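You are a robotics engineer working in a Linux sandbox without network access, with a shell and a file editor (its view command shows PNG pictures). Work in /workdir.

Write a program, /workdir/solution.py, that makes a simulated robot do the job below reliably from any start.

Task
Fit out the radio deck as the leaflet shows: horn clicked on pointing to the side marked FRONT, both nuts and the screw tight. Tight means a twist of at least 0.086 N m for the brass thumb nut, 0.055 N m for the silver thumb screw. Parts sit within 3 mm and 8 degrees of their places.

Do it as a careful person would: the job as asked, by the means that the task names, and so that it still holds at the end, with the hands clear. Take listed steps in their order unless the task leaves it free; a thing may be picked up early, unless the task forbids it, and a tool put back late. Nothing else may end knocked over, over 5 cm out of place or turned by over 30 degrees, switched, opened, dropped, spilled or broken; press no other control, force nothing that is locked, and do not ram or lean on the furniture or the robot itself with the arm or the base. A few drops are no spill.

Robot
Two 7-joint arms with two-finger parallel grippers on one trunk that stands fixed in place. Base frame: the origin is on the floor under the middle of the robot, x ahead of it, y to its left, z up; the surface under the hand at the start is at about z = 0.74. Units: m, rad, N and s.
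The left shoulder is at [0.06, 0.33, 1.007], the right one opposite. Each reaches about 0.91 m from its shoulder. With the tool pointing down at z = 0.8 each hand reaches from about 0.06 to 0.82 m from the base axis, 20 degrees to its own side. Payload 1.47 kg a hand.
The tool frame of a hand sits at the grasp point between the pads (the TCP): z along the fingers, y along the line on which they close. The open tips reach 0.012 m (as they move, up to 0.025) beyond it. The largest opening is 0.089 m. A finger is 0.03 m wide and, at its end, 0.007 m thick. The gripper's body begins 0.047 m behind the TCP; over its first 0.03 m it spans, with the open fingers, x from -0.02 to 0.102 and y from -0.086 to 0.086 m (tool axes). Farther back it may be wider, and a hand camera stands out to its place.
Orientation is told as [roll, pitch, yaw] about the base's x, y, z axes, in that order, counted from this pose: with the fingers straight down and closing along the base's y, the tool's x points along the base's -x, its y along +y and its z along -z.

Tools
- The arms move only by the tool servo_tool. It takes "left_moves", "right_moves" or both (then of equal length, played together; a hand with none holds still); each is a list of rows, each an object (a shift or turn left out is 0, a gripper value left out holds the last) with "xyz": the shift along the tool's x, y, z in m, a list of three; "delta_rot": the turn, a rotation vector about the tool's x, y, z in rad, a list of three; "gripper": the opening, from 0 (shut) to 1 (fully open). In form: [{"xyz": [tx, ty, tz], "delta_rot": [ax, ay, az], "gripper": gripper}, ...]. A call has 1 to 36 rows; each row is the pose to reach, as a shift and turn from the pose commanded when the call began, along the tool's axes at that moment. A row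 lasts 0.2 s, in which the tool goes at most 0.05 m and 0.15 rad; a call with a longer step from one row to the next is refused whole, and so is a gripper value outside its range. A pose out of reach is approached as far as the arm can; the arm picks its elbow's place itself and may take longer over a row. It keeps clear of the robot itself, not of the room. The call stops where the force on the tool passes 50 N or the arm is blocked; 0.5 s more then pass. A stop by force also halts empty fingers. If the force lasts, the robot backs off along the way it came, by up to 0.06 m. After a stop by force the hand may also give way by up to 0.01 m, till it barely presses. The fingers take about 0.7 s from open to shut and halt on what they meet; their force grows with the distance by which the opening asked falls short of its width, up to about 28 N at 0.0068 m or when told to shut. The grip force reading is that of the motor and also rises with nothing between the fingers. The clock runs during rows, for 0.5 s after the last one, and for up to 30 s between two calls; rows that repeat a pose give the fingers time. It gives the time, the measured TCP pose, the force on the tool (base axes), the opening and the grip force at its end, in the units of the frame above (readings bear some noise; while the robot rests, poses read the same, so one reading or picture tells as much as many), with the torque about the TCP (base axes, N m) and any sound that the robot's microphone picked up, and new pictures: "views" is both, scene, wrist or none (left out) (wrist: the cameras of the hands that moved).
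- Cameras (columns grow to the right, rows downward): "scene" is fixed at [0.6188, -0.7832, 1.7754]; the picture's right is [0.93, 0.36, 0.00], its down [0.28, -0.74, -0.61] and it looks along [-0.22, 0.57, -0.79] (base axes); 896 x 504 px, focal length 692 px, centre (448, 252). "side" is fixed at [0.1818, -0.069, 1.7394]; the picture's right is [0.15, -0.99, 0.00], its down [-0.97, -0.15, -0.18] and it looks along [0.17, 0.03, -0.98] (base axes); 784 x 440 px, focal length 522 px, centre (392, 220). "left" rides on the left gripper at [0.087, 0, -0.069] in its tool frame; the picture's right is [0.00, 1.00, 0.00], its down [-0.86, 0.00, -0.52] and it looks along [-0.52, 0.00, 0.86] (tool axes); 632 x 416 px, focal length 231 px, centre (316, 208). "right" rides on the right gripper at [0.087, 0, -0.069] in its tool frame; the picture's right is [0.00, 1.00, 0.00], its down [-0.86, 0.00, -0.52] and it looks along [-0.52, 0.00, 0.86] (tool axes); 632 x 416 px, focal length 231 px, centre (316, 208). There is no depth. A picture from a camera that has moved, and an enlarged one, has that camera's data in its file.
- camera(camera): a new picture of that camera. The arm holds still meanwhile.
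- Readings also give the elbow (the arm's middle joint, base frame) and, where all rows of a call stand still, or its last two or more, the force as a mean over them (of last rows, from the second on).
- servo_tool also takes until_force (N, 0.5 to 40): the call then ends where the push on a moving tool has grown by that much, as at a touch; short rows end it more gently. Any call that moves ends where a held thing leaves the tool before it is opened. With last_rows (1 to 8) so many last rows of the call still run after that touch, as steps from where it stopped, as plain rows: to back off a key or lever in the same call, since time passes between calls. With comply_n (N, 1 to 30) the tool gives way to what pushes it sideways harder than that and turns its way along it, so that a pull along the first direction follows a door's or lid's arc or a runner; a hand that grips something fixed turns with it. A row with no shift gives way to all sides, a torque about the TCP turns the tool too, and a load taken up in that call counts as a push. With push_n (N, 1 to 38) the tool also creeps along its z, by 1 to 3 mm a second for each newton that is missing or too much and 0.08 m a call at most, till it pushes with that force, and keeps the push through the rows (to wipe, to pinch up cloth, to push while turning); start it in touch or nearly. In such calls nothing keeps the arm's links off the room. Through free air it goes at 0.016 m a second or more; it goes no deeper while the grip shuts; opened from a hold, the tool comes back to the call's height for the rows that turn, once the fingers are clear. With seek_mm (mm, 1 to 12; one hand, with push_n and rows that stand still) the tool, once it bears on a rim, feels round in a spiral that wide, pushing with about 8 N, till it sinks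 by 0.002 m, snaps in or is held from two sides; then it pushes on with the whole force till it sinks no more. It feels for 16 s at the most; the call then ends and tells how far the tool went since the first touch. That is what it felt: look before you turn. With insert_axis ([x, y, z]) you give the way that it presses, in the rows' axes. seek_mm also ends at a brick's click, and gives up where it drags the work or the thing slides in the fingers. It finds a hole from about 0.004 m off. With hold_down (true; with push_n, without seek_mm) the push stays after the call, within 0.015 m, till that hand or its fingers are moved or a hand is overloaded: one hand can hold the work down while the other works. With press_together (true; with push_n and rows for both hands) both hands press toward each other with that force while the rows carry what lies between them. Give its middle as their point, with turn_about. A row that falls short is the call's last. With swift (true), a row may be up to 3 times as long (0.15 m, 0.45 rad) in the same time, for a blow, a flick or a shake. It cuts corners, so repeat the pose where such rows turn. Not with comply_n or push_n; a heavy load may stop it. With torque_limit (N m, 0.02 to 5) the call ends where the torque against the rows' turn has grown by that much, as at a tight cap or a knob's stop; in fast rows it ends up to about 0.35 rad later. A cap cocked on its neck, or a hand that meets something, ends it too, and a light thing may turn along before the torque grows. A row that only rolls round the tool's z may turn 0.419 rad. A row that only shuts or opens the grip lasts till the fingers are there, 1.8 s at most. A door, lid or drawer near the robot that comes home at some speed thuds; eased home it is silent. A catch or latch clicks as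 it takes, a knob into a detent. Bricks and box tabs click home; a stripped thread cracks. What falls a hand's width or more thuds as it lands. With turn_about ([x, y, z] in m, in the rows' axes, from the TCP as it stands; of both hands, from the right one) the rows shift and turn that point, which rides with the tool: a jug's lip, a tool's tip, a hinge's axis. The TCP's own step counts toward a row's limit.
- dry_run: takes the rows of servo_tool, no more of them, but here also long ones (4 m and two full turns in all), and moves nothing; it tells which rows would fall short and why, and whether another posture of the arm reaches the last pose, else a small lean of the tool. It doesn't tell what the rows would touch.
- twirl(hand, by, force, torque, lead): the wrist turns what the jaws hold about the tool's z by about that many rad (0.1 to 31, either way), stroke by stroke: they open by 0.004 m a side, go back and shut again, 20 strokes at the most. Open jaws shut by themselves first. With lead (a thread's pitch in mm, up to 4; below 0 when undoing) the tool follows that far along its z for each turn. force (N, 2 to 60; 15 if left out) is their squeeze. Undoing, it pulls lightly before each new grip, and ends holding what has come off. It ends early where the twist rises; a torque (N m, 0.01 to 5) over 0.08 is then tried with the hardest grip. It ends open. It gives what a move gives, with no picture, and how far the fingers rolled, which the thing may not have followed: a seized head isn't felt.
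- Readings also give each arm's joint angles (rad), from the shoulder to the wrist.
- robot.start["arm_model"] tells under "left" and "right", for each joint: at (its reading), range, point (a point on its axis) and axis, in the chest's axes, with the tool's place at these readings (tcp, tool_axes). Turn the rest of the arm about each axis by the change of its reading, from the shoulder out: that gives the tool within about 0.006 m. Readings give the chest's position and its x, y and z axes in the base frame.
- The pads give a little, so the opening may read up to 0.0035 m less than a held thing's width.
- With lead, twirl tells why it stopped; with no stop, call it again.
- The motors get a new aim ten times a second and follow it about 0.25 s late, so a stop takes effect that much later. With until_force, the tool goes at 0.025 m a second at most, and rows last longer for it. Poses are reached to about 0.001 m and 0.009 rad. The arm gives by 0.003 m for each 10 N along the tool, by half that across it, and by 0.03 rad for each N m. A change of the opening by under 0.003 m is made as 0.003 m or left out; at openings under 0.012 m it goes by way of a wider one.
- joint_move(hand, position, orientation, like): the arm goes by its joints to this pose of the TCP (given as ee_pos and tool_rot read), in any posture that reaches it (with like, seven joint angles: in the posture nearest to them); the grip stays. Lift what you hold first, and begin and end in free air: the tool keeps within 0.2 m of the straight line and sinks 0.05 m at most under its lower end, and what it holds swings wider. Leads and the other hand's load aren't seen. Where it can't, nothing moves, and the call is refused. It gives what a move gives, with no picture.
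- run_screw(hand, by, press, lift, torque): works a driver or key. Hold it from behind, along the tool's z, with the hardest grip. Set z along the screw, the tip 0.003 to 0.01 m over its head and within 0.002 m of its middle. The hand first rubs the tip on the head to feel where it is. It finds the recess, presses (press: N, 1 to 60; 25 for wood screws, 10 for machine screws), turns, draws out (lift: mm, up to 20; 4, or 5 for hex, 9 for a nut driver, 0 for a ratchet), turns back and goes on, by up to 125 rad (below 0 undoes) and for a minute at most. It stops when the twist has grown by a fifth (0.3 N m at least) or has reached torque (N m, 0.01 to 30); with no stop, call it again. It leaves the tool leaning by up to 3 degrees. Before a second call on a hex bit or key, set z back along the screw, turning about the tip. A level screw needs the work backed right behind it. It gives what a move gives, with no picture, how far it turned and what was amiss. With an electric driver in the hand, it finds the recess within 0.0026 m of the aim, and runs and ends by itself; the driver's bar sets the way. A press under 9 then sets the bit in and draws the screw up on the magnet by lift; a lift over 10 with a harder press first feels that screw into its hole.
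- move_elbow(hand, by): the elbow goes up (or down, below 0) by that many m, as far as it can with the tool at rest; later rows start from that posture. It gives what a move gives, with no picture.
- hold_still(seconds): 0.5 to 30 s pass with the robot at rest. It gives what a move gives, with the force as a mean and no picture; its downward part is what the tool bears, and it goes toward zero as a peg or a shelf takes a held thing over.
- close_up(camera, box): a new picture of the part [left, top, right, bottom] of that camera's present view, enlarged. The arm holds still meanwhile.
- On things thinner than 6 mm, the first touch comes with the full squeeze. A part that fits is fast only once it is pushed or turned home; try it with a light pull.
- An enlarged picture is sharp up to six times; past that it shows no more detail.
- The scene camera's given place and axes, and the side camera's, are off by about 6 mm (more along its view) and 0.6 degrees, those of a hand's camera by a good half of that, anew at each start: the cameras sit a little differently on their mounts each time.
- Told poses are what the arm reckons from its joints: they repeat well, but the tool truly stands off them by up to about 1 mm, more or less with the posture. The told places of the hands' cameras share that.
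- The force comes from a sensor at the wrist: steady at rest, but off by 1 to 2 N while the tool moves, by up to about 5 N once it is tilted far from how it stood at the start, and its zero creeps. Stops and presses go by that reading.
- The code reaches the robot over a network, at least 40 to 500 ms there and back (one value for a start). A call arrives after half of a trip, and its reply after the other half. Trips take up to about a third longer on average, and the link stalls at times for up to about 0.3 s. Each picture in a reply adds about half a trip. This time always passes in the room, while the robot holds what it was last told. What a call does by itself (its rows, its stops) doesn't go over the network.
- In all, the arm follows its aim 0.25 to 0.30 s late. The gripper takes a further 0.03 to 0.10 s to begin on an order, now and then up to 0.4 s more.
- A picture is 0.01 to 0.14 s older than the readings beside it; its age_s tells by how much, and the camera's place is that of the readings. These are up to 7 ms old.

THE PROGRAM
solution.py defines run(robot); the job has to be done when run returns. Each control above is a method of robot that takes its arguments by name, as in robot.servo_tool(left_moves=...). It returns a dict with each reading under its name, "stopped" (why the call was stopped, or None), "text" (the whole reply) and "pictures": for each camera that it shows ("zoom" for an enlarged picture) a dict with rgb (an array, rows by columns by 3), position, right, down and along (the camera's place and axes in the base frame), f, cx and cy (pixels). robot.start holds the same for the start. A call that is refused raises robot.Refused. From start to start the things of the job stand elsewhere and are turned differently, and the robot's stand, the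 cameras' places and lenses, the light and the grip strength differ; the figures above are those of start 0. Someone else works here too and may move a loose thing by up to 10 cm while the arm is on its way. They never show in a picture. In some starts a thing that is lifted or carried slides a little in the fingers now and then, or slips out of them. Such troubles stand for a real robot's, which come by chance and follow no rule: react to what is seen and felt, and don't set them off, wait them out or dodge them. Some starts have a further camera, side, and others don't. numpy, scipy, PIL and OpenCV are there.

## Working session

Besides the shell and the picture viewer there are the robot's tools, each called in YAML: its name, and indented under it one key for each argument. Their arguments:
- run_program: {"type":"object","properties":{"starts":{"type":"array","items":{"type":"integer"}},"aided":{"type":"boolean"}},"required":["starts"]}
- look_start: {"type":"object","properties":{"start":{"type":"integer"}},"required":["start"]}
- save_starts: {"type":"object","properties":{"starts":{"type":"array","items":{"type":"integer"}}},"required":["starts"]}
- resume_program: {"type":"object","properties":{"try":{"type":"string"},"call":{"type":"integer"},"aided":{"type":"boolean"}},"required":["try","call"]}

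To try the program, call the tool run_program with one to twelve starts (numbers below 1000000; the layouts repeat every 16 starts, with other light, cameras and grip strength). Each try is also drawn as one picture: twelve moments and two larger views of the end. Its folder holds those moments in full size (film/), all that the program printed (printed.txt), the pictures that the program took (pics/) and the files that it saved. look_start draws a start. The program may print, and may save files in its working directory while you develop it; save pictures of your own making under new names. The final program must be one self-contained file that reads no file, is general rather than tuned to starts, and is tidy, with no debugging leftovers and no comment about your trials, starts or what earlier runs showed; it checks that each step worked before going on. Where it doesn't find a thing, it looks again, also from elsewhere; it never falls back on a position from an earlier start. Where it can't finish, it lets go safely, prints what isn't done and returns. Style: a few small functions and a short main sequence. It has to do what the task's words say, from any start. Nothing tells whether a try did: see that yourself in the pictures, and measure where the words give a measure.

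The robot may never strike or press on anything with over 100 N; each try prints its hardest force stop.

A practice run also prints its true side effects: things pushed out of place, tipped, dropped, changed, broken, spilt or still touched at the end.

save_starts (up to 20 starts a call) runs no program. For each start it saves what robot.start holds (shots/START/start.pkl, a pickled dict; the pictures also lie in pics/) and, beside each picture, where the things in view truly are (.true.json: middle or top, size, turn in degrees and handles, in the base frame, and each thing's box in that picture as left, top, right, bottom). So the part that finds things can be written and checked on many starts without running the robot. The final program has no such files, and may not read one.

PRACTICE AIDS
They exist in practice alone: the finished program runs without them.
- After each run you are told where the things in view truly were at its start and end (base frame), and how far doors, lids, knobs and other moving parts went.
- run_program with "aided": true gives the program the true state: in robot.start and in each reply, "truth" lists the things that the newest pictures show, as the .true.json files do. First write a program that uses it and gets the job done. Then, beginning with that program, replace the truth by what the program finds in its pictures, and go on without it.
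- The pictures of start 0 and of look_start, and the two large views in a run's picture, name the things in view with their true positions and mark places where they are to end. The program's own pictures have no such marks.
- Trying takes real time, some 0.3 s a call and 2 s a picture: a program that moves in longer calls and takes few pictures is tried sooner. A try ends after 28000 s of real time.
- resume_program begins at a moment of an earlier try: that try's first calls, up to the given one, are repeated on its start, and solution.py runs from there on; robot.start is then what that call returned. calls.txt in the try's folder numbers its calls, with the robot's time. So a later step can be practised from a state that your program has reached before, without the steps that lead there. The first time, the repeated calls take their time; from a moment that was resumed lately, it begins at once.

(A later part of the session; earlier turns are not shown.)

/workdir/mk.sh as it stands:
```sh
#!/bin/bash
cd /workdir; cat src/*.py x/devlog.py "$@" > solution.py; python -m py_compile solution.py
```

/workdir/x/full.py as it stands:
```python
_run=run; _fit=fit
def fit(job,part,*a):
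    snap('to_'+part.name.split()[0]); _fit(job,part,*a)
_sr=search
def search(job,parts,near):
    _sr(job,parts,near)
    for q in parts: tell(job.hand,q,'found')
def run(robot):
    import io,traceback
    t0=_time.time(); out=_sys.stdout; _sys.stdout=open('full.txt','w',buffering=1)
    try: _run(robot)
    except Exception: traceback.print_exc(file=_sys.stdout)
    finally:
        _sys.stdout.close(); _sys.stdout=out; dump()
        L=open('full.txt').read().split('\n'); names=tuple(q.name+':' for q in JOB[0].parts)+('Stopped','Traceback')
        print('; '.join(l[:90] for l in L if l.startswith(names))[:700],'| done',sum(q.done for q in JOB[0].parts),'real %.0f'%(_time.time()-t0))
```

```bash
cd /workdir && cat src/j_carry.py src/k_fit.py
```

```text
# ---------------------------------------------------------------- taking, carrying and lining up

def backed(T, by):
    return T @ pose((0, 0, -by))


def above(part, tool):
    """The tool pose drawn back from a grasp until the finger tips are well clear of the part."""
    return backed(tool, tip_reach(0.02) - apply(inv(tool) @ part.pose, part.shape.points)[:, 2].min() + 0.016)


def viewpoint(hand, relief, part, tool, opening):
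    """The pose over a grasp to look from; more upright where the camera would be too low to judge distance."""
    points = np.vstack([finger_points(opening), body_points(opening)])
    for share in (1, 0.7, 0.4) if tool[2, 0] < -0.3 else ():
        T = above(part, turned(tool, share * swing(tool[:3, 2], -UP), part.place))
        if hand.strain(T) < 2 and relief.gap(relief.near, T, points) > 6 * MM:
            return T
    return above(part, tool)


def descend(hand, goal):
    """Goes down to a pose, staying a little higher if it touches just short of it. Tells whether it got near enough."""
    if not hand.straight(goal, 0.004, until_force=6) and norm(hand.tool[:3, 3] - goal[:3, 3]) < 3 * MM:
        hand.straight(raised(goal, max(0, hand.tool[2, 3] - goal[2, 3]) + 0.7 * MM))
    return abs((inv(hand.read_pose()) @ goal)[2, 3]) < 2 * MM


def draw_out(job, part):
    """Pinches a part that is hemmed in wherever the fingers get at it, and draws it toward the open."""
    hand, stand, opening, way = rough_plan(job.hands, job.relief(without=part), part)
    bring_out(job, hand, job.relief())
    travel(hand, above(part, stand), job.relief(), opening=opening)
    if descend(hand, stand):
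        hand.grip(0)
        hand.straight(pose(way) @ hand.tool, 0.003, until_force=8)
        hand.grip(hand.width + ROOM_TO_TAKE)
    hand.straight(above(part, hand.tool), 0.008)
    part.pose = pose(way) @ part.pose
    recognise(job, part, hand, part.place)


def approach(job, part):
    """Brings a hand over the part, looking again until it lies where the plan has it."""
    for _ in range(7):
        if part.pose is None:
            search(job, [part], job.hand.tool[:3, 3])
        if part.pose is None:
            raise Trouble("it is nowhere to be seen")
        choice = plan(job.hands, job.relief(without=part), part)
        if choice is None:
            draw_out(job, part)
            continue
        hand, grasp, goal, seated = choice
        planned, relief, opening = part.pose, job.relief(), part.widths[grasp] + ROOM_TO_TAKE
        bring_out(job, hand, relief)
        travel(hand, viewpoint(hand, relief, part, planned @ part.grasps[grasp], opening), relief, opening=opening)
        recognise(job, part, hand, part.place)
        if part.pose is not None and np.less(part.offset(part.pose, planned), (0.004, 0.1)).all():
            part.pose = part.like(part.pose, planned)
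            return choice
    raise Trouble("no hand gets at it")


def take(hand, part, grasp):
    """Goes down round the part, shuts the fingers and lifts it."""
    tool = part.pose @ part.grasps[grasp]
    start = above(part, tool)
    glide(hand, [start] * 2)
    if descend(hand, tool):
        short = inv(hand.read_pose()) @ tool
        hand.grip(0)
        if -0.004 < hand.width - part.widths[grasp] < 0.003:
            part.grasp, hand.gripped = grasp, hand.width
            part.held = pose(short[:3, 3] * (1, 0, 1), turn_of(short) * Y) @ inv(part.grasps[grasp])
            return lift(hand, part, 0.025)
        hand.grip(part.widths[grasp] + ROOM_TO_TAKE)
    part.misses.append(tool)
    hand.straight(start)
    raise Trouble("the fingers did not get round it")


def lift(hand, part, by):
    """Lifts the held part, or lets it go where it holds on to something."""
    if not hand.straight(raised(hand.tool, by), 0.005, until_force=8):
        let_go(hand, part)
        raise Trouble("it does not come loose")


def end_on(hand, part):
    """Whether the camera looks along the axis of a round part in the fingers, and so can't tell how deep it sits."""
    ray = unit(apply(part.held, part.middle) - hand.mount[:3, 3])
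    return part.round and abs(ray @ part.held[:3, 2]) > 0.93


def refit(part, picture, guess, spread, slides, axes=np.eye(3)):
    """A part's pose near a guess, and the share of its edges found. A poor fit is begun again from other guesses."""
    def fit_from(start):
        T, found = fit_pose(part.shape, picture, start, spread, slides, axes)
        return T, found.mean(), found.sum()
    first = fit_from(guess)
    others = [turned(guess, by * axis, guess[:3, 3]) for axis in axes.T for by in (-0.3, -0.15, 0.15, 0.3)]
    others += [raised(guess, by * MM) for by in (-3, -6, -9)]
    fits = [fit_from(start) for start in others if first[1] < 0.85 and not part.round]
    return max([first] + [fit for fit in fits if fit[1] > first[1] + 0.08 and fit[2] > first[2]], key=lambda fit: fit[1])[:2]


def see_held(hand, part, fresh=False):
    """Finds how the part sits in the fingers: freshly taken, or where it has slid to. Tells whether it was made out."""
    picture = hand.picture(apply(hand.tool @ part.held, part.middle), part.radius + 0.005)
    part.pose = guess = hand.tool @ part.held
    axes, spread = hand.tool[:3, :3], (0.002, 0.0004, 0.001, 0.01, 0.08, 0.02)
    if end_on(hand, part):
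        axes, spread = guess[:3, :3], (0.002, 0.002, 0.00001, 0.0005, 0.0005, 0.001)
    elif not fresh:
        axes, spread = pose(turn=swing(axes[:, 2], -UP))[:3, :3] @ axes, (0.001, 0.0004, 0.004, 0.01, 0.08, 0.02)
    T, share = refit(part, picture, guess, spread, (5, 2), axes)
    now, before = (picture.project(apply(each, part.shape.points)) for each in (part.like(T, guess), guess))
    moved = norm(now - before).max() * norm(part.place - picture.camera[:3, 3]) / picture.f
    if share > 0.5 and (fresh or moved > 0.3 * MM):
        part.pose = part.like(T, guess)
        part.held = inv(hand.tool) @ part.pose
    return share > 0.5


def check_held(hand, part, fresh=False):
    if not see_held(hand, part, fresh):
        raise Trouble("it is not in the fingers as it should be")


def see_deck(job, hand, point):
    """Anchors the hand afresh to the deck round a point."""
    picture = job.screen(hand.picture(point, 0.05), DECK)
    for slack, slides in ((1, (4, 2)), (4, (16, 6, 3))):
        spread = (0.002 * slack, 0.002 * slack, 0.0005, 0.001, 0.001, 0.01 * slack)
        deck, found = fit_pose(DECK, picture, np.eye(4), spread, slides)
        if found.mean() > 0.55:
            return hand.anchor(deck)


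def carry(job, hand, part, goal, margin=0.012):
    travel(hand, goal @ inv(part.held), job.relief(without=part), apply(part.held, part.shape.points[::5]), margin)


def line_up(job, hand, part, goal, tries):
    """Brings the held part to a pose over the deck, by eye."""
    for _ in range(tries):
        check_held(hand, part)
        see_deck(job, hand, goal[:3, 3])
        now = hand.tool @ part.held
        by = inv(now) @ part.like(goal, now)
        off = norm(apply(by, part.shape.points) - part.shape.points).max()
        if off < 0.6 * MM:
            return
        gain = 1 if off > 2 * MM else 0.6
        hand.straight(now @ pose(gain * by[:3, 3], gain * turn_of(by)) @ inv(part.held), 0.005)


def let_go(hand, part, room=ROOM_TO_LEAVE):
    part.pose, part.held, hand.gripped = hand.read_pose() @ part.held, None, 0
    hand.grip(hand.width + room)
    hand.straight(above(part, hand.tool), 0.008)


def set_down(job, hand, part, goal, margin=0.012):
    carry(job, hand, part, raised(goal, margin), margin)
    see_held(hand, part)
    hand.straight(raised(part.like(goal, part.pose), -0.004) @ inv(part.held), 0.002, until_force=3)
    let_go(hand, part, ROOM_TO_TAKE)


def fetch(job, part):
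    """Gets the part into a grasp that suits its seat, setting it down on the way if need be."""
    for _ in range(5):
        hand, grasp, goal, seated = approach(job, part)
        take(hand, part, grasp)
        check_held(hand, part, fresh=True)
        if seated:
            return hand, goal
        set_down(job, hand, part, goal)
    raise Trouble("no grasp was found that suits its seat")


def gauge(hand, part):
    """Touches the horn beside its hole with the screw's tip, to learn how far the screw stands out of the fingers."""
    start = hand.tool
    hand.straight(pose(-3.8 * MM * Y) @ start)
    if hand.straight(raised(hand.tool, -0.016), 0.0015, until_force=2):
        raise Trouble("its tip does not meet the horn")
    tip = hand.read_pose() @ part.held
    part.held = inv(hand.read_pose()) @ raised(tip, part.entry - tip[2, 3])
    hand.straight(raised(hand.tool, 0.003))


def insert(job, hand, part, seat):
    """Lowers the held part into its seat. Where it catches, the hand gives way sideways, feels round, and looks again."""
    def height():
        return (hand.read_pose() @ part.held)[2, 3]
    ready = raised(seat, part.entry + 1 * MM - seat[2, 3])
    over = pose(part.lead_in) @ ready
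    carry(job, hand, part, over)
    for _ in range(3):
        line_up(job, hand, part, over, 1)
        if end_on(hand, part):
            gauge(hand, part)
        line_up(job, hand, part, ready, 4)
        hand.straight(raised(hand.tool, seat[2, 3] - height() - 1.5 * MM), 0.002, until_force=3)
        for feel in ({"comply_n": 1}, {"seek_mm": 2}):
            if height() > part.inside:
                hand.press(5, **feel)
        check_held(hand, part)
        if height() < part.inside:
            return
        lift(hand, part, over[2, 3] - height())
    raise Trouble("it does not go in")


def measure(job, hand, part, level):
    """Looks for a part in its seat, at a level or as high as it was let go. Returns its pose, or None."""
    seat = part.like(part.seat, part.pose)
    see_deck(job, hand, seat[:3, 3])
    picture = job.screen(hand.picture(apply(seat, part.middle), part.radius + 0.009), part)
    guesses = [raised(seat, z - seat[2, 3]) for z in {level, part.level}]
    T, share = max((refit(part, picture, guess, (0.001, 0.001, 0.003, 0.02, 0.02, 0.1), (4, 2)) for guess in guesses),
                   key=lambda fit: fit[1])
    return T if share > (0.55 if likeness(part.shape, picture, T) > 0.15 else 0.8) else None


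def step_round(job, hand, part):
    """Brings the hand upright over a part's seat, with the camera on another side."""
    yaw, top = yaw_of(hand.tool @ DOWN), max(apply(T, part.shape.points)[:, 2].max() for T in (part.seat, part.pose))
    views = [flat(*part.seat[:2, 3], top + 0.04, yaw + turn) @ DOWN for turn in (-1.0, 1.0)]
    travel(hand, min(views, key=hand.strain), job.relief(), margin=0.008)


# ---------------------------------------------------------------- the steps of the leaflet

NUT_TWIST, SCREW_TWIST = 0.086, 0.055


def sits(part, T, level):
    """Whether a pose is one in the part's seat. What is yet to be fastened must be turned the more exactly."""
    shift, turn = T[:3, 3] - part.seat[:3, 3], turn_of(inv(part.like(part.seat, T)) @ T)
    limits = (0.2, 0.2, 0.07 if level > part.home else 0.12)
    return norm(shift[:2]) < 2.5 * MM and shift[2] < 1.7 * MM and (abs(turn) < limits).all()


def check_seat(job, hand, part, level):
    """Makes sure by eye, from up to three sides, that a part sits in its seat and no higher than a level."""
    for look in range(3):
        if look:
            step_round(job, hand, part)
        T = measure(job, hand, part, level)
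        part.seated = T is not None and sits(part, T, level)
        if part.seated and T[2, 3] < level + 1.7 * MM:
            part.pose = flat(*T[:2, 3], level, yaw_of(T))
            return
    raise Trouble("it is not all the way down" if part.seated else "it does not sit in its seat")


def aim_at_spline(job, servo, horn):
    """The servo has play in its well; the horn goes where its spline has come to stand."""
    T = measure(job, job.hand, servo, servo.home)
    horn.seat[:2, 3] = apply(servo.pose if T is None else T, (-0.01, 0, 0.044))[:2]


def put_on(job, part):
    hand, seat = fetch(job, part)
    insert(job, hand, part, seat)
    let_go(hand, part)
    check_seat(job, hand, part, part.level)


def stand_over(job, part, tips, opening, yaws):
    """Brings the handier arm upright over a seat. Returns it, and its pose with the finger tips at a height."""
    relief = job.relief()
    stands = [flat(*part.seat[:2, 3], tips + tip_reach(opening), yaw) @ DOWN for yaw in yaws]
    hand, stand = min(((hand, T) for hand in job.hands for T in stands),
                      key=lambda pair: 0.5 * pair[0].parked + pair[0].strain(pair[1]) + 0.2 * abs(pair[0].roll(pair[1])))
    bring_out(job, hand, relief)
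    travel(hand, raised(stand, 0.022), relief, margin=0.006, opening=max(opening, 0.018))
    see_deck(job, hand, part.place)
    return hand, stand


def click_on(job, horn):
    """Presses on the horn's hub with the shut fingers, harder and harder until it snaps onto the spline."""
    hand, stand = stand_over(job, horn, 0.068, 0, YAWS)
    hand.grip(0)
    hand.straight(stand, 0.005)
    hand.straight(raised(stand, -0.008), 0.002, until_force=2)
    snapped = any("snap" in hand.press(force, comply_n=1) for force in (12, 22, 28, 34))
    top = hand.tool[2, 3] - tip_reach(0)
    glide(hand, [raised(stand, 0.02)])
    hand.grip(0.025)
    check_seat(job, hand, horn, horn.home)
    if not snapped and top > horn.entry + 3.2 * MM:
        horn.seated = False
        raise Trouble("it does not click on")


def wind_back(hand, stand, yaw, opening):
    """Opens the fingers, centres them afresh and turns them to a yaw."""
    now = yaw_of(inv(stand) @ hand.tool)
    hand.follow([hand.tool, stand @ flat(0, 0, 0, now)], opening)
    hand.twist(yaw - now, opening)


def turn_home(hand, stand, opening, sweep, twist):
    """Turns what stands between the fingers, stroke by stroke, until it has resisted three times running."""
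    stops = 0
    for _ in range(int(70 / sweep)):
        wind_back(hand, stand, -sweep / 2, opening)
        stops = 0 if hand.twist(sweep, 0, torque_limit=1.25 * twist) else stops + 1
        if stops == 3 or hand.width < opening - 0.008:
            return


def tighten(job, part, tips, sweep, twist):
    """Turns a nut or the screw home with the finger tips at a height, and on until it bears well over twist."""
    opening = part.widths[0] + 0.005
    hand, stand = stand_over(job, part, tips, opening, YAWS if sweep > 1 else (0, np.pi))
    if not descend(hand, stand):
        raise Trouble("the fingers do not get round it")
    stand = raised(stand, hand.tool[2, 3] - stand[2, 3])
    turn_home(hand, stand, opening, sweep, twist)
    wind_back(hand, stand, -0.3, opening)
    reply = hand.call("twirl", by=0.6, force=30, torque=twist + 0.035)
    wind_back(hand, stand, 0, opening)
    glide(hand, [raised(stand, 0.022)])
    check_seat(job, hand, part, part.home)
    if "torque asked" not in (reply["stopped"] or ""):
        raise Trouble("it does not come tight")


def put_aside(job, hand, part):
    """Sets a held part down on the board, to be taken afresh. It is carried high, for it may hang in any way."""
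    lift(hand, part, 2 * part.radius)
    relief = job.relief(without=part)
    stops = stops_for(part, relief, part.rests)
    costs = [grasp_costs([hand], relief, part, T, ROOM_TO_TAKE)[0, part.grasp] + part.offset(T, part.pose)[1] for T in stops]
    as_held = pose((*free_spots(relief, part.radius)[0], 0)) @ part.resting(pose(turn=turn_of(part.pose)))
    set_down(job, hand, part, stops[np.argmin(costs)] if np.isfinite(costs).any() else as_held, 2 * part.radius)


def unload(job, hand, part):
    """Gives what is still in the fingers something to stand on: what it has slipped onto, a free spot, or what is below."""
    def touch_down(by):
        return not hand.straight(raised(hand.tool, -by), 0.003, until_force=3)
    slipped, hand.gripped = not hand.gripped, 0
    hand.grip(0)
    if hand.width > 2 * MM and not (slipped and touch_down(0.006)):
        with suppress(Trouble, hand.robot.Refused):
            put_aside(job, hand, part)
        if part.held is not None:
            touch_down(0.3)


def look_below(job, hand, part):
    """A part that left the fingers may have dropped into its seat, or lie right below."""
    if norm((part.pose - part.seat)[:2, 3]) < 0.012:
        with suppress(Trouble):
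            return check_seat(job, hand, part, part.level)
    relief, place = job.relief(without=part), part.place
    place[2] = min(place[2], relief.wide[relief.cells(place)] + part.middle[2])
    recognise(job, part, hand, place)


def withdraw(job, part):
    """After a failed step: empties the fingers, draws the hand up, and looks where the part has got to."""
    hand = job.hand
    if part.held is not None:
        unload(job, hand, part)
    lost = part.held is not None
    hand.grip(max(hand.width + 0.004, 0.018))
    if lost:
        part.pose, part.held = hand.tool @ part.held, None
    hand.straight(raised(hand.tool, 0.03))
    if lost:
        look_below(job, hand, part)


def fit(job, part, fasten=None, *settings):
    """Puts a part on and fastens it, with fresh tries after trouble."""
    for _ in range(6):
        try:
            if not part.seated:
                put_on(job, part)
            if fasten:
                fasten(job, part, *settings)
            part.done = True
            return
        except (Trouble, job.hand.robot.Refused) as trouble:
            print(f"{part.name}: {trouble}")
            with suppress(Trouble, job.hand.robot.Refused):
                withdraw(job, part)
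    raise Trouble(f"the {part.name} could not be fitted")


def assemble(job):
    servo, clamp, first_nut, second_nut, horn, screw, pack = job.parts
    find_deck(job)
    for hand in job.hands:
        calibrate(job, hand)
    search(job, job.parts, job.hand.tool[:3, 3])
    fit(job, servo)
    fit(job, clamp)
    fit(job, first_nut, tighten, 0.0543, 2.6, NUT_TWIST)
    fit(job, second_nut, tighten, 0.0543, 0.72, NUT_TWIST)  # short strokes, for the servo's boss stands close by
    aim_at_spline(job, servo, horn)
    fit(job, horn, click_on)
    screw.seat[:2, 3] = horn.pose[:2, 3]
    fit(job, screw, tighten, 0.0655, 2.6, SCREW_TWIST)
    fit(job, pack)


def run(robot):
    job = Job(robot)
    try:
        assemble(job)
    except (Trouble, robot.Refused) as trouble:
        print(f"Stopped: {trouble}. Not done: {', '.join(part.name for part in job.parts if not part.done)}.")
    with suppress(Trouble, robot.Refused):
        park(job.hand, job.relief())
```

```bash
cd /workdir && ./mk.sh x/full.py && rm -rf /tmp/src_037 && cp -r src /tmp/src_037 && df -h /workdir | tail -1 && du -sh runs
```

```text
/dev/vda        252G  5.8G   76G   8% /
4.2G	runs
```

run_program:
  starts: [7,27,28,29,30,31,32,33,34,35,36,37]
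  aided: true

```text
start 7: the program ran to its end; ended at 1101 s after 621 calls; force stops 0; side effects: none; picture: runs/037_start7/film.png
truly, at the start (base frame, m): new steering servo middle [0.251, -0.126, 0.762], turned 131.0 degrees; blue servo clamp middle [0.455, 0.116, 0.76], turned -90.0 degrees; yellow hard pack middle [0.393, -0.395, 0.762], turned 150.0 degrees; brass thumb nut middle [0.365, 0.17, 0.754], turned -90.0 degrees; brass thumb nut middle [0.365, 0.115, 0.754], turned -90.0 degrees; red servo horn middle [0.461, 0.035, 0.754], turned -90.0 degrees; silver thumb screw middle [0.345, -0.245, 0.756], turned -169.0 degrees; radio deck leaflet middle [0.639, -0.102, 0.873], turned -90.0 degrees; radio deck middle [0.41, -0.1, 0.778], turned -90.0 degrees; green parts board middle [0.41, -0.1, 0.749], turned -90.0 degrees
truly, at the end (base frame, m): new steering servo middle [0.401, -0.047, 0.788], turned -87.0 degrees; blue servo clamp middle [0.402, -0.048, 0.797], turned -87.0 degrees; yellow hard pack middle [0.393, -0.394, 0.762], turned 150.0 degrees; brass thumb nut middle [0.403, -0.082, 0.804], turned -131.0 degrees; brass thumb nut middle [0.399, -0.012, 0.804], turned -96.0 degrees; red servo horn middle [0.39, -0.036, 0.81], turned -95.0 degrees; silver thumb screw middle [0.345, -0.245, 0.756], turned -80.0 degrees; red jerry can middle [0.325, 0.45, 0.774], turned -90.0 degrees; green jerry can middle [0.325, 0.398, 0.774], turned -90.0 degrees; white gas bottle middle [0.41, 0.448, 0.772], turned -90.0 degrees; red fire extinguisher middle [0.41, 0.385, 0.774], turned -90.0 degrees; roof rack middle [0.4, 0.621, 0.785], turned -90.0 degrees; beige parts board middle [0.4, 0.62, 0.749], turned -90.0 degrees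; blue cool box middle [0.485, 0.43, 0.765], turned -90.0 degrees; beige tent roll middle [0.312, 0.32, 0.761], turned -90.0 degrees; yellow tool chest middle [0.405, 0.315, 0.764], turned -90.0 degrees
horn: it does not sit in its seat; horn: it does not come loose; horn: it does not come loose; horn: it does not come loose; horn: it does not come loose; horn: it does not come loose; Stopped: the horn could not be fitted. Not done: horn, screw, pack. | done 4 real 2584

start 27: the program ran to its end; ended at 1595 s after 756 calls; force stops 0; side effects: none; picture: runs/037_start27/film.png
truly, at the start (base frame, m): new steering servo middle [0.336, -0.257, 0.768], turned -155.0 degrees; blue servo clamp middle [0.505, 0.116, 0.76], turned -90.0 degrees; yellow hard pack middle [0.425, -0.39, 0.762], turned -6.0 degrees; brass thumb nut middle [0.413, 0.179, 0.754], turned 14.0 degrees; brass thumb nut middle [0.433, 0.118, 0.754], turned -18.0 degrees; red servo horn middle [0.508, 0.052, 0.754], turned -81.0 degrees; silver thumb screw middle [0.42, -0.265, 0.756], turned -126.0 degrees; radio deck middle [0.46, -0.1, 0.778], turned -90.0 degrees; green parts board middle [0.46, -0.1, 0.749], turned -90.0 degrees; radio deck leaflet middle [0.686, -0.094, 0.873], turned -90.0 degrees; yellow tool chest middle [0.455, 0.315, 0.764], turned -90.0 degrees
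truly, at the end (base frame, m): new steering servo middle [0.459, -0.051, 0.788], turned -90.0 degrees; blue servo clamp middle [0.46, -0.052, 0.797], turned -90.0 degrees; yellow hard pack middle [0.46, -0.141, 0.78], turned -89.0 degrees; brass thumb nut middle [0.459, -0.086, 0.804], turned -47.0 degrees; brass thumb nut middle [0.459, -0.016, 0.804], turned -56.0 degrees; red servo horn middle [0.448, -0.042, 0.81], turned -87.0 degrees; silver thumb screw middle [0.459, -0.041, 0.817], turned -78.0 degrees; red jerry can middle [0.375, 0.45, 0.774], turned -90.0 degrees; green jerry can middle [0.375, 0.398, 0.774], turned -90.0 degrees; white gas bottle middle [0.46, 0.448, 0.772], turned -90.0 degrees; red fire extinguisher middle [0.46, 0.385, 0.774], turned -90.0 degrees; roof rack middle [0.45, 0.621, 0.785], turned -90.0 degrees; beige tent roll middle [0.362, 0.32, 0.761], turned -90.0 degrees; beige parts board middle [0.45, 0.62, 0.749], turned -90.0 degrees; blue cool box middle [0.535, 0.43, 0.765], turned -90.0 degrees; yellow tool chest middle [0.455, 0.315, 0.764], turned -90.0 degrees
first nut: it does not come tight; horn: it does not sit in its seat | done 7 real 3363

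start 28: the program ran to its end; ended at 1273 s after 666 calls; force stops 0; side effects: none; picture: runs/037_start28/film.png
truly, at the start (base frame, m): new steering servo middle [0.48, 0.237, 0.772], turned -178.0 degrees; blue servo clamp middle [0.455, 0.166, 0.76], turned -90.0 degrees; yellow hard pack middle [0.321, -0.288, 0.762], turned 171.0 degrees; brass thumb nut middle [0.267, 0.241, 0.744], turned -77.0 degrees; brass thumb nut middle [0.365, 0.165, 0.754], turned -90.0 degrees; red servo horn middle [0.429, 0.082, 0.754], turned 162.0 degrees; silver thumb screw middle [0.386, -0.224, 0.756], turned 46.0 degrees; radio deck middle [0.41, -0.05, 0.778], turned -90.0 degrees; green parts board middle [0.41, -0.05, 0.749], turned -90.0 degrees; radio deck leaflet middle [0.641, -0.099, 0.873], turned -88.0 degrees; yellow tool chest middle [0.405, 0.365, 0.764], turned -90.0 degrees; white cool box lid middle [0.485, 0.38, 0.757], turned -90.0 degrees; beige tent roll middle [0.312, 0.37, 0.761], turned -90.0 degrees; red fire extinguisher middle [0.41, 0.435, 0.774], turned -90.0 degrees; green jerry can middle [0.325, 0.448, 0.774], turned -90.0 degrees; blue cool box middle [0.485, 0.48, 0.765], turned -90.0 degrees
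truly, at the end (base frame, m): new steering servo middle [0.409, -0.001, 0.788], turned -90.0 degrees; blue servo clamp middle [0.409, -0.001, 0.797], turned -90.0 degrees; yellow hard pack middle [0.409, -0.092, 0.78], turned -89.0 degrees; brass thumb nut middle [0.408, 0.034, 0.804], turned -62.0 degrees; brass thumb nut middle [0.409, -0.036, 0.804], turned 163.0 degrees; red servo horn middle [0.398, 0.009, 0.81], turned -90.0 degrees; silver thumb screw middle [0.409, 0.009, 0.817], turned -63.0 degrees; red jerry can middle [0.325, 0.5, 0.774], turned -90.0 degrees; green jerry can middle [0.325, 0.448, 0.774], turned -90.0 degrees; white gas bottle middle [0.41, 0.498, 0.772], turned -90.0 degrees; red fire extinguisher middle [0.41, 0.435, 0.774], turned -90.0 degrees; beige tent roll middle [0.312, 0.37, 0.761], turned -90.0 degrees; yellow tool chest middle [0.405, 0.365, 0.764], turned -90.0 degrees; blue cool box middle [0.485, 0.48, 0.765], turned -90.0 degrees; roof rack middle [0.4, 0.671, 0.785], turned -90.0 degrees; white cool box lid middle [0.485, 0.38, 0.757], turned -90.0 degrees
 | done 7 real 2696

start 29: the program ran to its end; ended at 1408 s after 673 calls; force stops 0; side effects: none; picture: runs/037_start29/film.png
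truly, at the start (base frame, m): new steering servo middle [0.302, 0.078, 0.762], turned 98.0 degrees; blue servo clamp middle [0.505, 0.116, 0.76], turned -90.0 degrees; yellow hard pack middle [0.432, -0.347, 0.762], turned -88.0 degrees; brass thumb nut middle [0.402, 0.17, 0.754], turned 1.0 degrees; brass thumb nut middle [0.407, 0.056, 0.754], turned -166.0 degrees; red servo horn middle [0.511, 0.035, 0.754], turned -90.0 degrees; silver thumb screw middle [0.389, -0.176, 0.756], turned 140.0 degrees; radio deck middle [0.46, -0.1, 0.778], turned -90.0 degrees; green parts board middle [0.46, -0.1, 0.749], turned -90.0 degrees; yellow tool chest middle [0.455, 0.315, 0.764], turned -90.0 degrees; beige tent roll middle [0.362, 0.32, 0.761], turned -90.0 degrees; white cool box lid middle [0.535, 0.33, 0.757], turned -90.0 degrees; radio deck leaflet middle [0.686, -0.121, 0.873], turned -89.0 degrees; red fire extinguisher middle [0.46, 0.385, 0.774], turned -90.0 degrees; green jerry can middle [0.375, 0.398, 0.774], turned -90.0 degrees; blue cool box middle [0.535, 0.43, 0.765], turned -90.0 degrees
truly, at the end (base frame, m): new steering servo middle [0.459, -0.052, 0.788], turned -90.0 degrees; blue servo clamp middle [0.459, -0.052, 0.797], turned -90.0 degrees; yellow hard pack middle [0.46, -0.142, 0.78], turned -90.0 degrees; brass thumb nut middle [0.459, -0.087, 0.804], turned -40.0 degrees; brass thumb nut middle [0.459, -0.017, 0.804], turned 128.0 degrees; red servo horn middle [0.448, -0.042, 0.81], turned -88.0 degrees; silver thumb screw middle [0.459, -0.042, 0.817], turned -102.0 degrees; red jerry can middle [0.375, 0.45, 0.774], turned -90.0 degrees; green jerry can middle [0.375, 0.398, 0.774], turned -90.0 degrees; white gas bottle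 middle [0.46, 0.448, 0.772], turned -90.0 degrees; roof rack middle [0.45, 0.621, 0.785], turned -90.0 degrees; red fire extinguisher middle [0.46, 0.385, 0.774], turned -90.0 degrees; beige tent roll middle [0.362, 0.32, 0.761], turned -90.0 degrees; beige parts board middle [0.45, 0.62, 0.749], turned -90.0 degrees; blue cool box middle [0.535, 0.43, 0.765], turned -90.0 degrees; yellow tool chest middle [0.455, 0.315, 0.764], turned -90.0 degrees
servo: it slipped in the fingers | done 7 real 2886

start 30: the program ran to its end; ended at 1315 s after 724 calls; force stops 0; side effects: none; picture: runs/037_start30/film.png
truly, at the start (base frame, m): new steering servo middle [0.249, 0.182, 0.762], turned -173.0 degrees; blue servo clamp middle [0.455, 0.166, 0.76], turned -90.0 degrees; yellow hard pack middle [0.296, -0.106, 0.762], turned 83.0 degrees; brass thumb nut middle [0.377, 0.227, 0.754], turned -63.0 degrees; brass thumb nut middle [0.376, 0.1, 0.754], turned 164.0 degrees; red servo horn middle [0.445, 0.084, 0.754], turned 154.0 degrees; silver thumb screw middle [0.36, -0.211, 0.756], turned 121.0 degrees; radio deck middle [0.41, -0.05, 0.778], turned -90.0 degrees; green parts board middle [0.41, -0.05, 0.749], turned -90.0 degrees; radio deck leaflet middle [0.643, -0.096, 0.873], turned -88.0 degrees; yellow tool chest middle [0.405, 0.365, 0.764], turned -90.0 degrees; beige tent roll middle [0.312, 0.37, 0.761], turned -90.0 degrees
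truly, at the end (base frame, m): new steering servo middle [0.409, -0.001, 0.788], turned -90.0 degrees; blue servo clamp middle [0.41, 0.0, 0.797], turned -90.0 degrees; yellow hard pack middle [0.41, -0.091, 0.78], turned -90.0 degrees; brass thumb nut middle [0.409, -0.036, 0.804], turned -101.0 degrees; brass thumb nut middle [0.409, 0.034, 0.804], turned 151.0 degrees; red servo horn middle [0.398, 0.01, 0.81], turned -93.0 degrees; silver thumb screw middle [0.409, 0.009, 0.817], turned 80.0 degrees; red jerry can middle [0.325, 0.5, 0.774], turned -90.0 degrees; green jerry can middle [0.325, 0.448, 0.774], turned -90.0 degrees; white gas bottle middle [0.41, 0.498, 0.772], turned -90.0 degrees; red fire extinguisher middle [0.41, 0.435, 0.774], turned -90.0 degrees; beige tent roll middle [0.312, 0.37, 0.761], turned -90.0 degrees; yellow tool chest middle [0.405, 0.365, 0.764], turned -90.0 degrees; blue cool box middle [0.485, 0.48, 0.765], turned -90.0 degrees; roof rack middle [0.4, 0.671, 0.785], turned -90.0 degrees; white cool box lid middle [0.485, 0.38, 0.757], turned -90.0 degrees
servo: it slipped in the fingers; pack: it slipped in the fingers | done 7 real 2812

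start 31: the program ran to its end; ended at 1115 s after 620 calls; force stops 0; side effects: none; picture: runs/037_start31/film.png
truly, at the start (base frame, m): new steering servo middle [0.349, -0.184, 0.762], turned -126.0 degrees; blue servo clamp middle [0.555, 0.166, 0.76], turned -90.0 degrees; yellow hard pack middle [0.563, -0.276, 0.762], turned -69.0 degrees; brass thumb nut middle [0.459, 0.235, 0.754], turned -100.0 degrees; brass thumb nut middle [0.465, 0.165, 0.754], turned -90.0 degrees; red servo horn middle [0.53, 0.088, 0.754], turned -124.0 degrees; silver thumb screw middle [0.447, -0.13, 0.756], turned -10.0 degrees; radio deck middle [0.51, -0.05, 0.778], turned -90.0 degrees; green parts board middle [0.51, -0.05, 0.749], turned -90.0 degrees; beige tent roll middle [0.412, 0.37, 0.761], turned -90.0 degrees; yellow tool chest middle [0.505, 0.365, 0.764], turned -90.0 degrees
truly, at the end (base frame, m): new steering servo middle [0.509, -0.001, 0.788], turned -90.0 degrees; blue servo clamp middle [0.509, -0.002, 0.797], turned -90.0 degrees; yellow hard pack middle [0.509, -0.091, 0.78], turned -90.0 degrees; brass thumb nut middle [0.509, -0.036, 0.804], turned -139.0 degrees; brass thumb nut middle [0.509, 0.034, 0.804], turned -130.0 degrees; red servo horn middle [0.498, 0.009, 0.81], turned -91.0 degrees; silver thumb screw middle [0.509, 0.009, 0.817], turned -63.0 degrees; red jerry can middle [0.425, 0.5, 0.774], turned -90.0 degrees; green jerry can middle [0.425, 0.448, 0.774], turned -90.0 degrees; beige tent roll middle [0.412, 0.37, 0.761], turned -90.0 degrees; white gas bottle middle [0.51, 0.498, 0.772], turned -90.0 degrees; red fire extinguisher middle [0.51, 0.435, 0.774], turned -90.0 degrees; yellow tool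 chest middle [0.505, 0.365, 0.764], turned -90.0 degrees; roof rack middle [0.5, 0.671, 0.785], turned -90.0 degrees; blue cool box middle [0.585, 0.48, 0.765], turned -90.0 degrees; beige parts board middle [0.5, 0.67, 0.749], turned -90.0 degrees
 | done 7 real 2302

start 32: the program ran to its end; ended at 1308 s after 703 calls; force stops 0; side effects: none; picture: runs/037_start32/film.png
truly, at the start (base frame, m): new steering servo middle [0.325, -0.147, 0.766], turned -177.0 degrees; blue servo clamp middle [0.505, 0.166, 0.76], turned -90.0 degrees; yellow hard pack middle [0.55, -0.174, 0.762], turned 82.0 degrees; brass thumb nut middle [0.415, 0.22, 0.754], turned -90.0 degrees; brass thumb nut middle [0.414, 0.149, 0.754], turned 91.0 degrees; red servo horn middle [0.511, 0.085, 0.754], turned -90.0 degrees; silver thumb screw middle [0.398, -0.248, 0.756], turned 48.0 degrees; radio deck middle [0.46, -0.05, 0.778], turned -90.0 degrees; green parts board middle [0.46, -0.05, 0.749], turned -90.0 degrees; radio deck leaflet middle [0.697, -0.101, 0.873], turned -90.0 degrees
truly, at the end (base frame, m): new steering servo middle [0.459, -0.001, 0.788], turned -90.0 degrees; blue servo clamp middle [0.459, -0.001, 0.797], turned -90.0 degrees; yellow hard pack middle [0.459, -0.092, 0.78], turned -89.0 degrees; brass thumb nut middle [0.459, -0.036, 0.804], turned -135.0 degrees; brass thumb nut middle [0.459, 0.034, 0.804], turned 83.0 degrees; red servo horn middle [0.448, 0.009, 0.81], turned -88.0 degrees; silver thumb screw middle [0.459, 0.009, 0.817], turned -64.0 degrees; red jerry can middle [0.375, 0.5, 0.774], turned -90.0 degrees; green jerry can middle [0.375, 0.448, 0.774], turned -90.0 degrees; white gas bottle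 middle [0.46, 0.498, 0.772], turned -90.0 degrees; red fire extinguisher middle [0.46, 0.435, 0.774], turned -90.0 degrees; beige tent roll middle [0.362, 0.37, 0.761], turned -90.0 degrees; yellow tool chest middle [0.455, 0.365, 0.764], turned -90.0 degrees; roof rack middle [0.45, 0.671, 0.785], turned -90.0 degrees; blue cool box middle [0.535, 0.48, 0.765], turned -90.0 degrees; beige parts board middle [0.45, 0.67, 0.749], turned -90.0 degrees
servo: it is not in the fingers as it should be; first nut: it is not all the way down | done 7 real 2943

start 33: the program ran to its end; ended at 1265 s after 701 calls; force stops 0; side effects: none; picture: runs/037_start33/film.png
truly, at the start (base frame, m): new steering servo middle [0.369, 0.139, 0.762], turned 7.0 degrees; blue servo clamp middle [0.555, 0.116, 0.76], turned -90.0 degrees; yellow hard pack middle [0.542, -0.397, 0.762], turned 30.0 degrees; brass thumb nut middle [0.436, 0.222, 0.744], turned -149.0 degrees; brass thumb nut middle [0.465, 0.115, 0.754], turned -90.0 degrees; red servo horn middle [0.538, 0.038, 0.754], turned 135.0 degrees; silver thumb screw middle [0.46, -0.24, 0.761], turned -90.0 degrees; radio deck middle [0.51, -0.1, 0.778], turned -90.0 degrees; green parts board middle [0.51, -0.1, 0.749], turned -90.0 degrees; radio deck leaflet middle [0.743, -0.083, 0.873], turned -88.0 degrees; yellow tool chest middle [0.505, 0.315, 0.764], turned -90.0 degrees; white cool box lid middle [0.585, 0.33, 0.757], turned -90.0 degrees; beige tent roll middle [0.412, 0.32, 0.761], turned -90.0 degrees; red fire extinguisher middle [0.51, 0.385, 0.774], turned -90.0 degrees; green jerry can middle [0.425, 0.398, 0.774], turned -90.0 degrees; blue cool box middle [0.585, 0.43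, 0.765], turned -90.0 degrees
truly, at the end (base frame, m): new steering servo middle [0.509, -0.051, 0.788], turned -90.0 degrees; blue servo clamp middle [0.51, -0.051, 0.797], turned -90.0 degrees; yellow hard pack middle [0.542, -0.397, 0.762], turned 30.0 degrees; brass thumb nut middle [0.509, -0.016, 0.804], turned 92.0 degrees; brass thumb nut middle [0.509, -0.086, 0.804], turned -126.0 degrees; red servo horn middle [0.498, -0.042, 0.81], turned -85.0 degrees; silver thumb screw middle [0.627, -0.055, 0.746], turned -14.0 degrees; red jerry can middle [0.425, 0.45, 0.774], turned -90.0 degrees; green jerry can middle [0.425, 0.398, 0.774], turned -90.0 degrees; white gas bottle middle [0.51, 0.448, 0.772], turned -90.0 degrees; beige tent roll middle [0.412, 0.32, 0.761], turned -90.0 degrees; roof rack middle [0.5, 0.621, 0.785], turned -90.0 degrees; red fire extinguisher middle [0.51, 0.385, 0.774], turned -90.0 degrees; beige parts board middle [0.5, 0.62, 0.749], turned -90.0 degrees; yellow tool chest middle [0.505, 0.315, 0.764], turned -90.0 degrees; blue cool box middle [0.585, 0.43, 0.765], turned -90.0 degrees
screw: it does not sit in its seat; screw: no hand has a clear way to take it; screw: no hand has a clear way to take it; screw: no hand has a clear way to take it; screw: no hand has a clear way to take it; screw: no hand has a clear way to take it; Stopped: the screw could not be fitted. Not done: screw, pack. | done 5 real 2689

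start 34: the program ran to its end; ended at 1263 s after 706 calls; force stops 1, the hardest at 50 N; side effects: none; picture: runs/037_start34/film.png
truly, at the start (base frame, m): new steering servo middle [0.708, 0.004, 0.772], turned 113.0 degrees; blue servo clamp middle [0.655, 0.166, 0.76], turned -90.0 degrees; yellow hard pack middle [0.476, -0.071, 0.759], turned 23.0 degrees; brass thumb nut middle [0.565, 0.22, 0.754], turned -90.0 degrees; brass thumb nut middle [0.565, 0.165, 0.754], turned -90.0 degrees; red servo horn middle [0.661, 0.085, 0.754], turned -90.0 degrees; silver thumb screw middle [0.581, -0.234, 0.756], turned -23.0 degrees; radio deck middle [0.61, -0.05, 0.778], turned -90.0 degrees; green parts board middle [0.61, -0.05, 0.749], turned -90.0 degrees; beige tent roll middle [0.512, 0.37, 0.761], turned -90.0 degrees; yellow tool chest middle [0.605, 0.365, 0.764], turned -90.0 degrees; green jerry can middle [0.525, 0.448, 0.774], turned -90.0 degrees; white cool box lid middle [0.685, 0.38, 0.757], turned -90.0 degrees; red fire extinguisher middle [0.61, 0.435, 0.774], turned -90.0 degrees; radio deck leaflet middle [0.845, -0.051, 0.873], turned -91.0 degrees; red jerry can middle [0.525, 0.5, 0.774], turned -90.0 degrees
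truly, at the end (base frame, m): new steering servo middle [0.611, -0.002, 0.788], turned -90.0 degrees; blue servo clamp middle [0.612, -0.002, 0.797], turned -90.0 degrees; yellow hard pack middle [0.612, -0.092, 0.78], turned -90.0 degrees; brass thumb nut middle [0.611, -0.037, 0.804], turned -123.0 degrees; brass thumb nut middle [0.611, 0.033, 0.804], turned -103.0 degrees; red servo horn middle [0.6, 0.009, 0.81], turned -92.0 degrees; silver thumb screw middle [0.611, 0.008, 0.817], turned 81.0 degrees; red jerry can middle [0.525, 0.5, 0.774], turned -90.0 degrees; green jerry can middle [0.525, 0.448, 0.774], turned -90.0 degrees; beige tent roll middle [0.512, 0.37, 0.761], turned -90.0 degrees; white gas bottle middle [0.61, 0.498, 0.772], turned -90.0 degrees; red fire extinguisher middle [0.61, 0.435, 0.774], turned -90.0 degrees; yellow tool chest middle [0.605, 0.365, 0.764], turned -90.0 degrees; roof rack middle [0.6, 0.671, 0.785], turned -90.0 degrees; beige parts board middle [0.6, 0.67, 0.749], turned -90.0 degrees; blue cool box middle [0.685, 0.48, 0.765], turned -90.0 degrees
first nut: it does not come tight | done 7 real 3115

start 35: the program ran to its end; ended at 1247 s after 724 calls; force stops 0; side effects: none; picture: runs/037_start35/film.png
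truly, at the start (base frame, m): new steering servo middle [0.506, -0.039, 0.772], turned -99.0 degrees; blue servo clamp middle [0.455, 0.166, 0.76], turned -90.0 degrees; yellow hard pack middle [0.271, -0.171, 0.759], turned -179.0 degrees; brass thumb nut middle [0.367, 0.195, 0.754], turned 96.0 degrees; brass thumb nut middle [0.365, 0.165, 0.754], turned -90.0 degrees; red servo horn middle [0.461, 0.085, 0.754], turned -90.0 degrees; silver thumb screw middle [0.352, -0.172, 0.756], turned 151.0 degrees; radio deck middle [0.41, -0.05, 0.778], turned -90.0 degrees; radio deck leaflet middle [0.635, -0.049, 0.873], turned -89.0 degrees; green parts board middle [0.41, -0.05, 0.749], turned -90.0 degrees; yellow tool chest middle [0.405, 0.365, 0.764], turned -90.0 degrees; white cool box lid middle [0.485, 0.38, 0.757], turned -90.0 degrees; beige tent roll middle [0.312, 0.37, 0.761], turned -90.0 degrees; red fire extinguisher middle [0.41, 0.435, 0.774], turned -90.0 degrees; green jerry can middle [0.325, 0.448, 0.774], turned -90.0 degrees
truly, at the end (base frame, m): new steering servo middle [0.408, 0.002, 0.788], turned -89.0 degrees; blue servo clamp middle [0.409, 0.001, 0.797], turned -89.0 degrees; yellow hard pack middle [0.409, -0.089, 0.78], turned -89.0 degrees; brass thumb nut middle [0.409, -0.034, 0.804], turned 64.0 degrees; brass thumb nut middle [0.408, 0.036, 0.804], turned -119.0 degrees; red servo horn middle [0.397, 0.011, 0.81], turned -88.0 degrees; silver thumb screw middle [0.408, 0.012, 0.817], turned 86.0 degrees; red jerry can middle [0.325, 0.5, 0.774], turned -90.0 degrees; green jerry can middle [0.325, 0.448, 0.774], turned -90.0 degrees; white gas bottle middle [0.41, 0.498, 0.772], turned -90.0 degrees; red fire extinguisher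 middle [0.41, 0.435, 0.774], turned -90.0 degrees; beige tent roll middle [0.312, 0.37, 0.761], turned -90.0 degrees; yellow tool chest middle [0.405, 0.365, 0.764], turned -90.0 degrees; blue cool box middle [0.485, 0.48, 0.765], turned -90.0 degrees; roof rack middle [0.4, 0.671, 0.785], turned -90.0 degrees; white cool box lid middle [0.485, 0.38, 0.757], turned -90.0 degrees
 | done 7 real 2667

start 36: the program ran to its end; ended at 1177 s after 659 calls; force stops 0; side effects: none; picture: runs/037_start36/film.png
truly, at the start (base frame, m): new steering servo middle [0.797, -0.071, 0.772], turned 39.0 degrees; blue servo clamp middle [0.755, 0.266, 0.76], turned -90.0 degrees; yellow hard pack middle [0.686, -0.217, 0.762], turned 0.0 degrees; brass thumb nut middle [0.665, 0.32, 0.754], turned -90.0 degrees; brass thumb nut middle [0.673, 0.21, 0.754], turned 0.0 degrees; red servo horn middle [0.761, 0.185, 0.754], turned -90.0 degrees; silver thumb screw middle [0.672, -0.121, 0.756], turned 114.0 degrees; red jerry can middle [0.625, 0.6, 0.774], turned -90.0 degrees; green jerry can middle [0.625, 0.548, 0.774], turned -90.0 degrees; beige tent roll middle [0.612, 0.47, 0.761], turned -90.0 degrees; white gas bottle middle [0.71, 0.598, 0.772], turned -90.0 degrees; roof rack middle [0.7, 0.771, 0.785], turned -90.0 degrees; red fire extinguisher middle [0.71, 0.535, 0.774], turned -90.0 degrees; beige parts board middle [0.7, 0.77, 0.749], turned -90.0 degrees; yellow tool chest middle [0.705, 0.465, 0.764], turned -90.0 degrees
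truly, at the end (base frame, m): new steering servo middle [0.71, 0.099, 0.788], turned -90.0 degrees; blue servo clamp middle [0.71, 0.099, 0.797], turned -90.0 degrees; yellow hard pack middle [0.71, 0.009, 0.78], turned -89.0 degrees; brass thumb nut middle [0.709, 0.134, 0.804], turned -118.0 degrees; brass thumb nut middle [0.71, 0.064, 0.804], turned -35.0 degrees; red servo horn middle [0.699, 0.109, 0.81], turned -90.0 degrees; silver thumb screw middle [0.71, 0.109, 0.817], turned 102.0 degrees; beige tent roll middle [0.612, 0.47, 0.761], turned -90.0 degrees; green jerry can middle [0.625, 0.548, 0.774], turned -90.0 degrees; red jerry can middle [0.625, 0.6, 0.774], turned -90.0 degrees
 | done 7 real 2420

start 37: the program ran to its end; ended at 732 s after 323 calls; force stops 0; side effects: none; picture: runs/037_start37/film.png
truly, at the start (base frame, m): new steering servo middle [0.509, 0.248, 0.772], turned 154.0 degrees; blue servo clamp middle [0.505, 0.166, 0.76], turned -90.0 degrees; yellow hard pack middle [0.369, -0.274, 0.762], turned -52.0 degrees; brass thumb nut middle [0.299, 0.243, 0.744], turned 130.0 degrees; brass thumb nut middle [0.415, 0.165, 0.754], turned -90.0 degrees; red servo horn middle [0.498, 0.089, 0.755], turned 133.0 degrees; silver thumb screw middle [0.41, -0.19, 0.761], turned -90.0 degrees; yellow tool chest middle [0.455, 0.365, 0.764], turned -90.0 degrees; beige tent roll middle [0.362, 0.37, 0.761], turned -90.0 degrees; radio deck middle [0.46, -0.05, 0.778], turned -90.0 degrees; white cool box lid middle [0.535, 0.38, 0.757], turned -90.0 degrees; red fire extinguisher middle [0.46, 0.435, 0.774], turned -90.0 degrees; green parts board middle [0.46, -0.05, 0.749], turned -90.0 degrees;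 green jerry can middle [0.375, 0.448, 0.774], turned -90.0 degrees; radio deck leaflet middle [0.69, -0.033, 0.873], turned -91.0 degrees; red jerry can middle [0.375, 0.5, 0.774], turned -90.0 degrees
truly, at the end (base frame, m): new steering servo middle [0.506, 0.008, 0.77], turned 166.0 degrees; blue servo clamp middle [0.505, 0.166, 0.76], turned -90.0 degrees; yellow hard pack middle [0.369, -0.274, 0.762], turned -52.0 degrees; brass thumb nut middle [0.299, 0.243, 0.744], turned 130.0 degrees; brass thumb nut middle [0.415, 0.165, 0.754], turned -90.0 degrees; red servo horn middle [0.498, 0.089, 0.755], turned 133.0 degrees; silver thumb screw middle [0.41, -0.19, 0.761], turned -90.0 degrees; red jerry can middle [0.375, 0.5, 0.774], turned -90.0 degrees; green jerry can middle [0.375, 0.448, 0.774], turned -90.0 degrees; white gas bottle middle [0.46, 0.498, 0.772], turned -90.0 degrees; red fire extinguisher middle [0.46, 0.435, 0.774], turned -90.0 degrees; beige tent roll middle [0.362, 0.37, 0.761], turned -90.0 degrees; yellow tool chest middle [0.455, 0.365, 0.764], turned -90.0 degrees; roof rack middle [0.45, 0.671, 0.785], turned -90.0 degrees; blue cool box middle [0.535, 0.48, 0.765], turned -90.0 degrees; beige parts board middle [0.45, 0.67, 0.749], turned -90.0 degrees
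servo: it slipped in the fingers; servo: it is nowhere to be seen; servo: it is nowhere to be seen; servo: it is nowhere to be seen; servo: it is nowhere to be seen; servo: it slipped in the fingers; Stopped: the servo could not be fitted. Not done: servo, clamp, first nut, second nut, hor | done 0 real 1354
```

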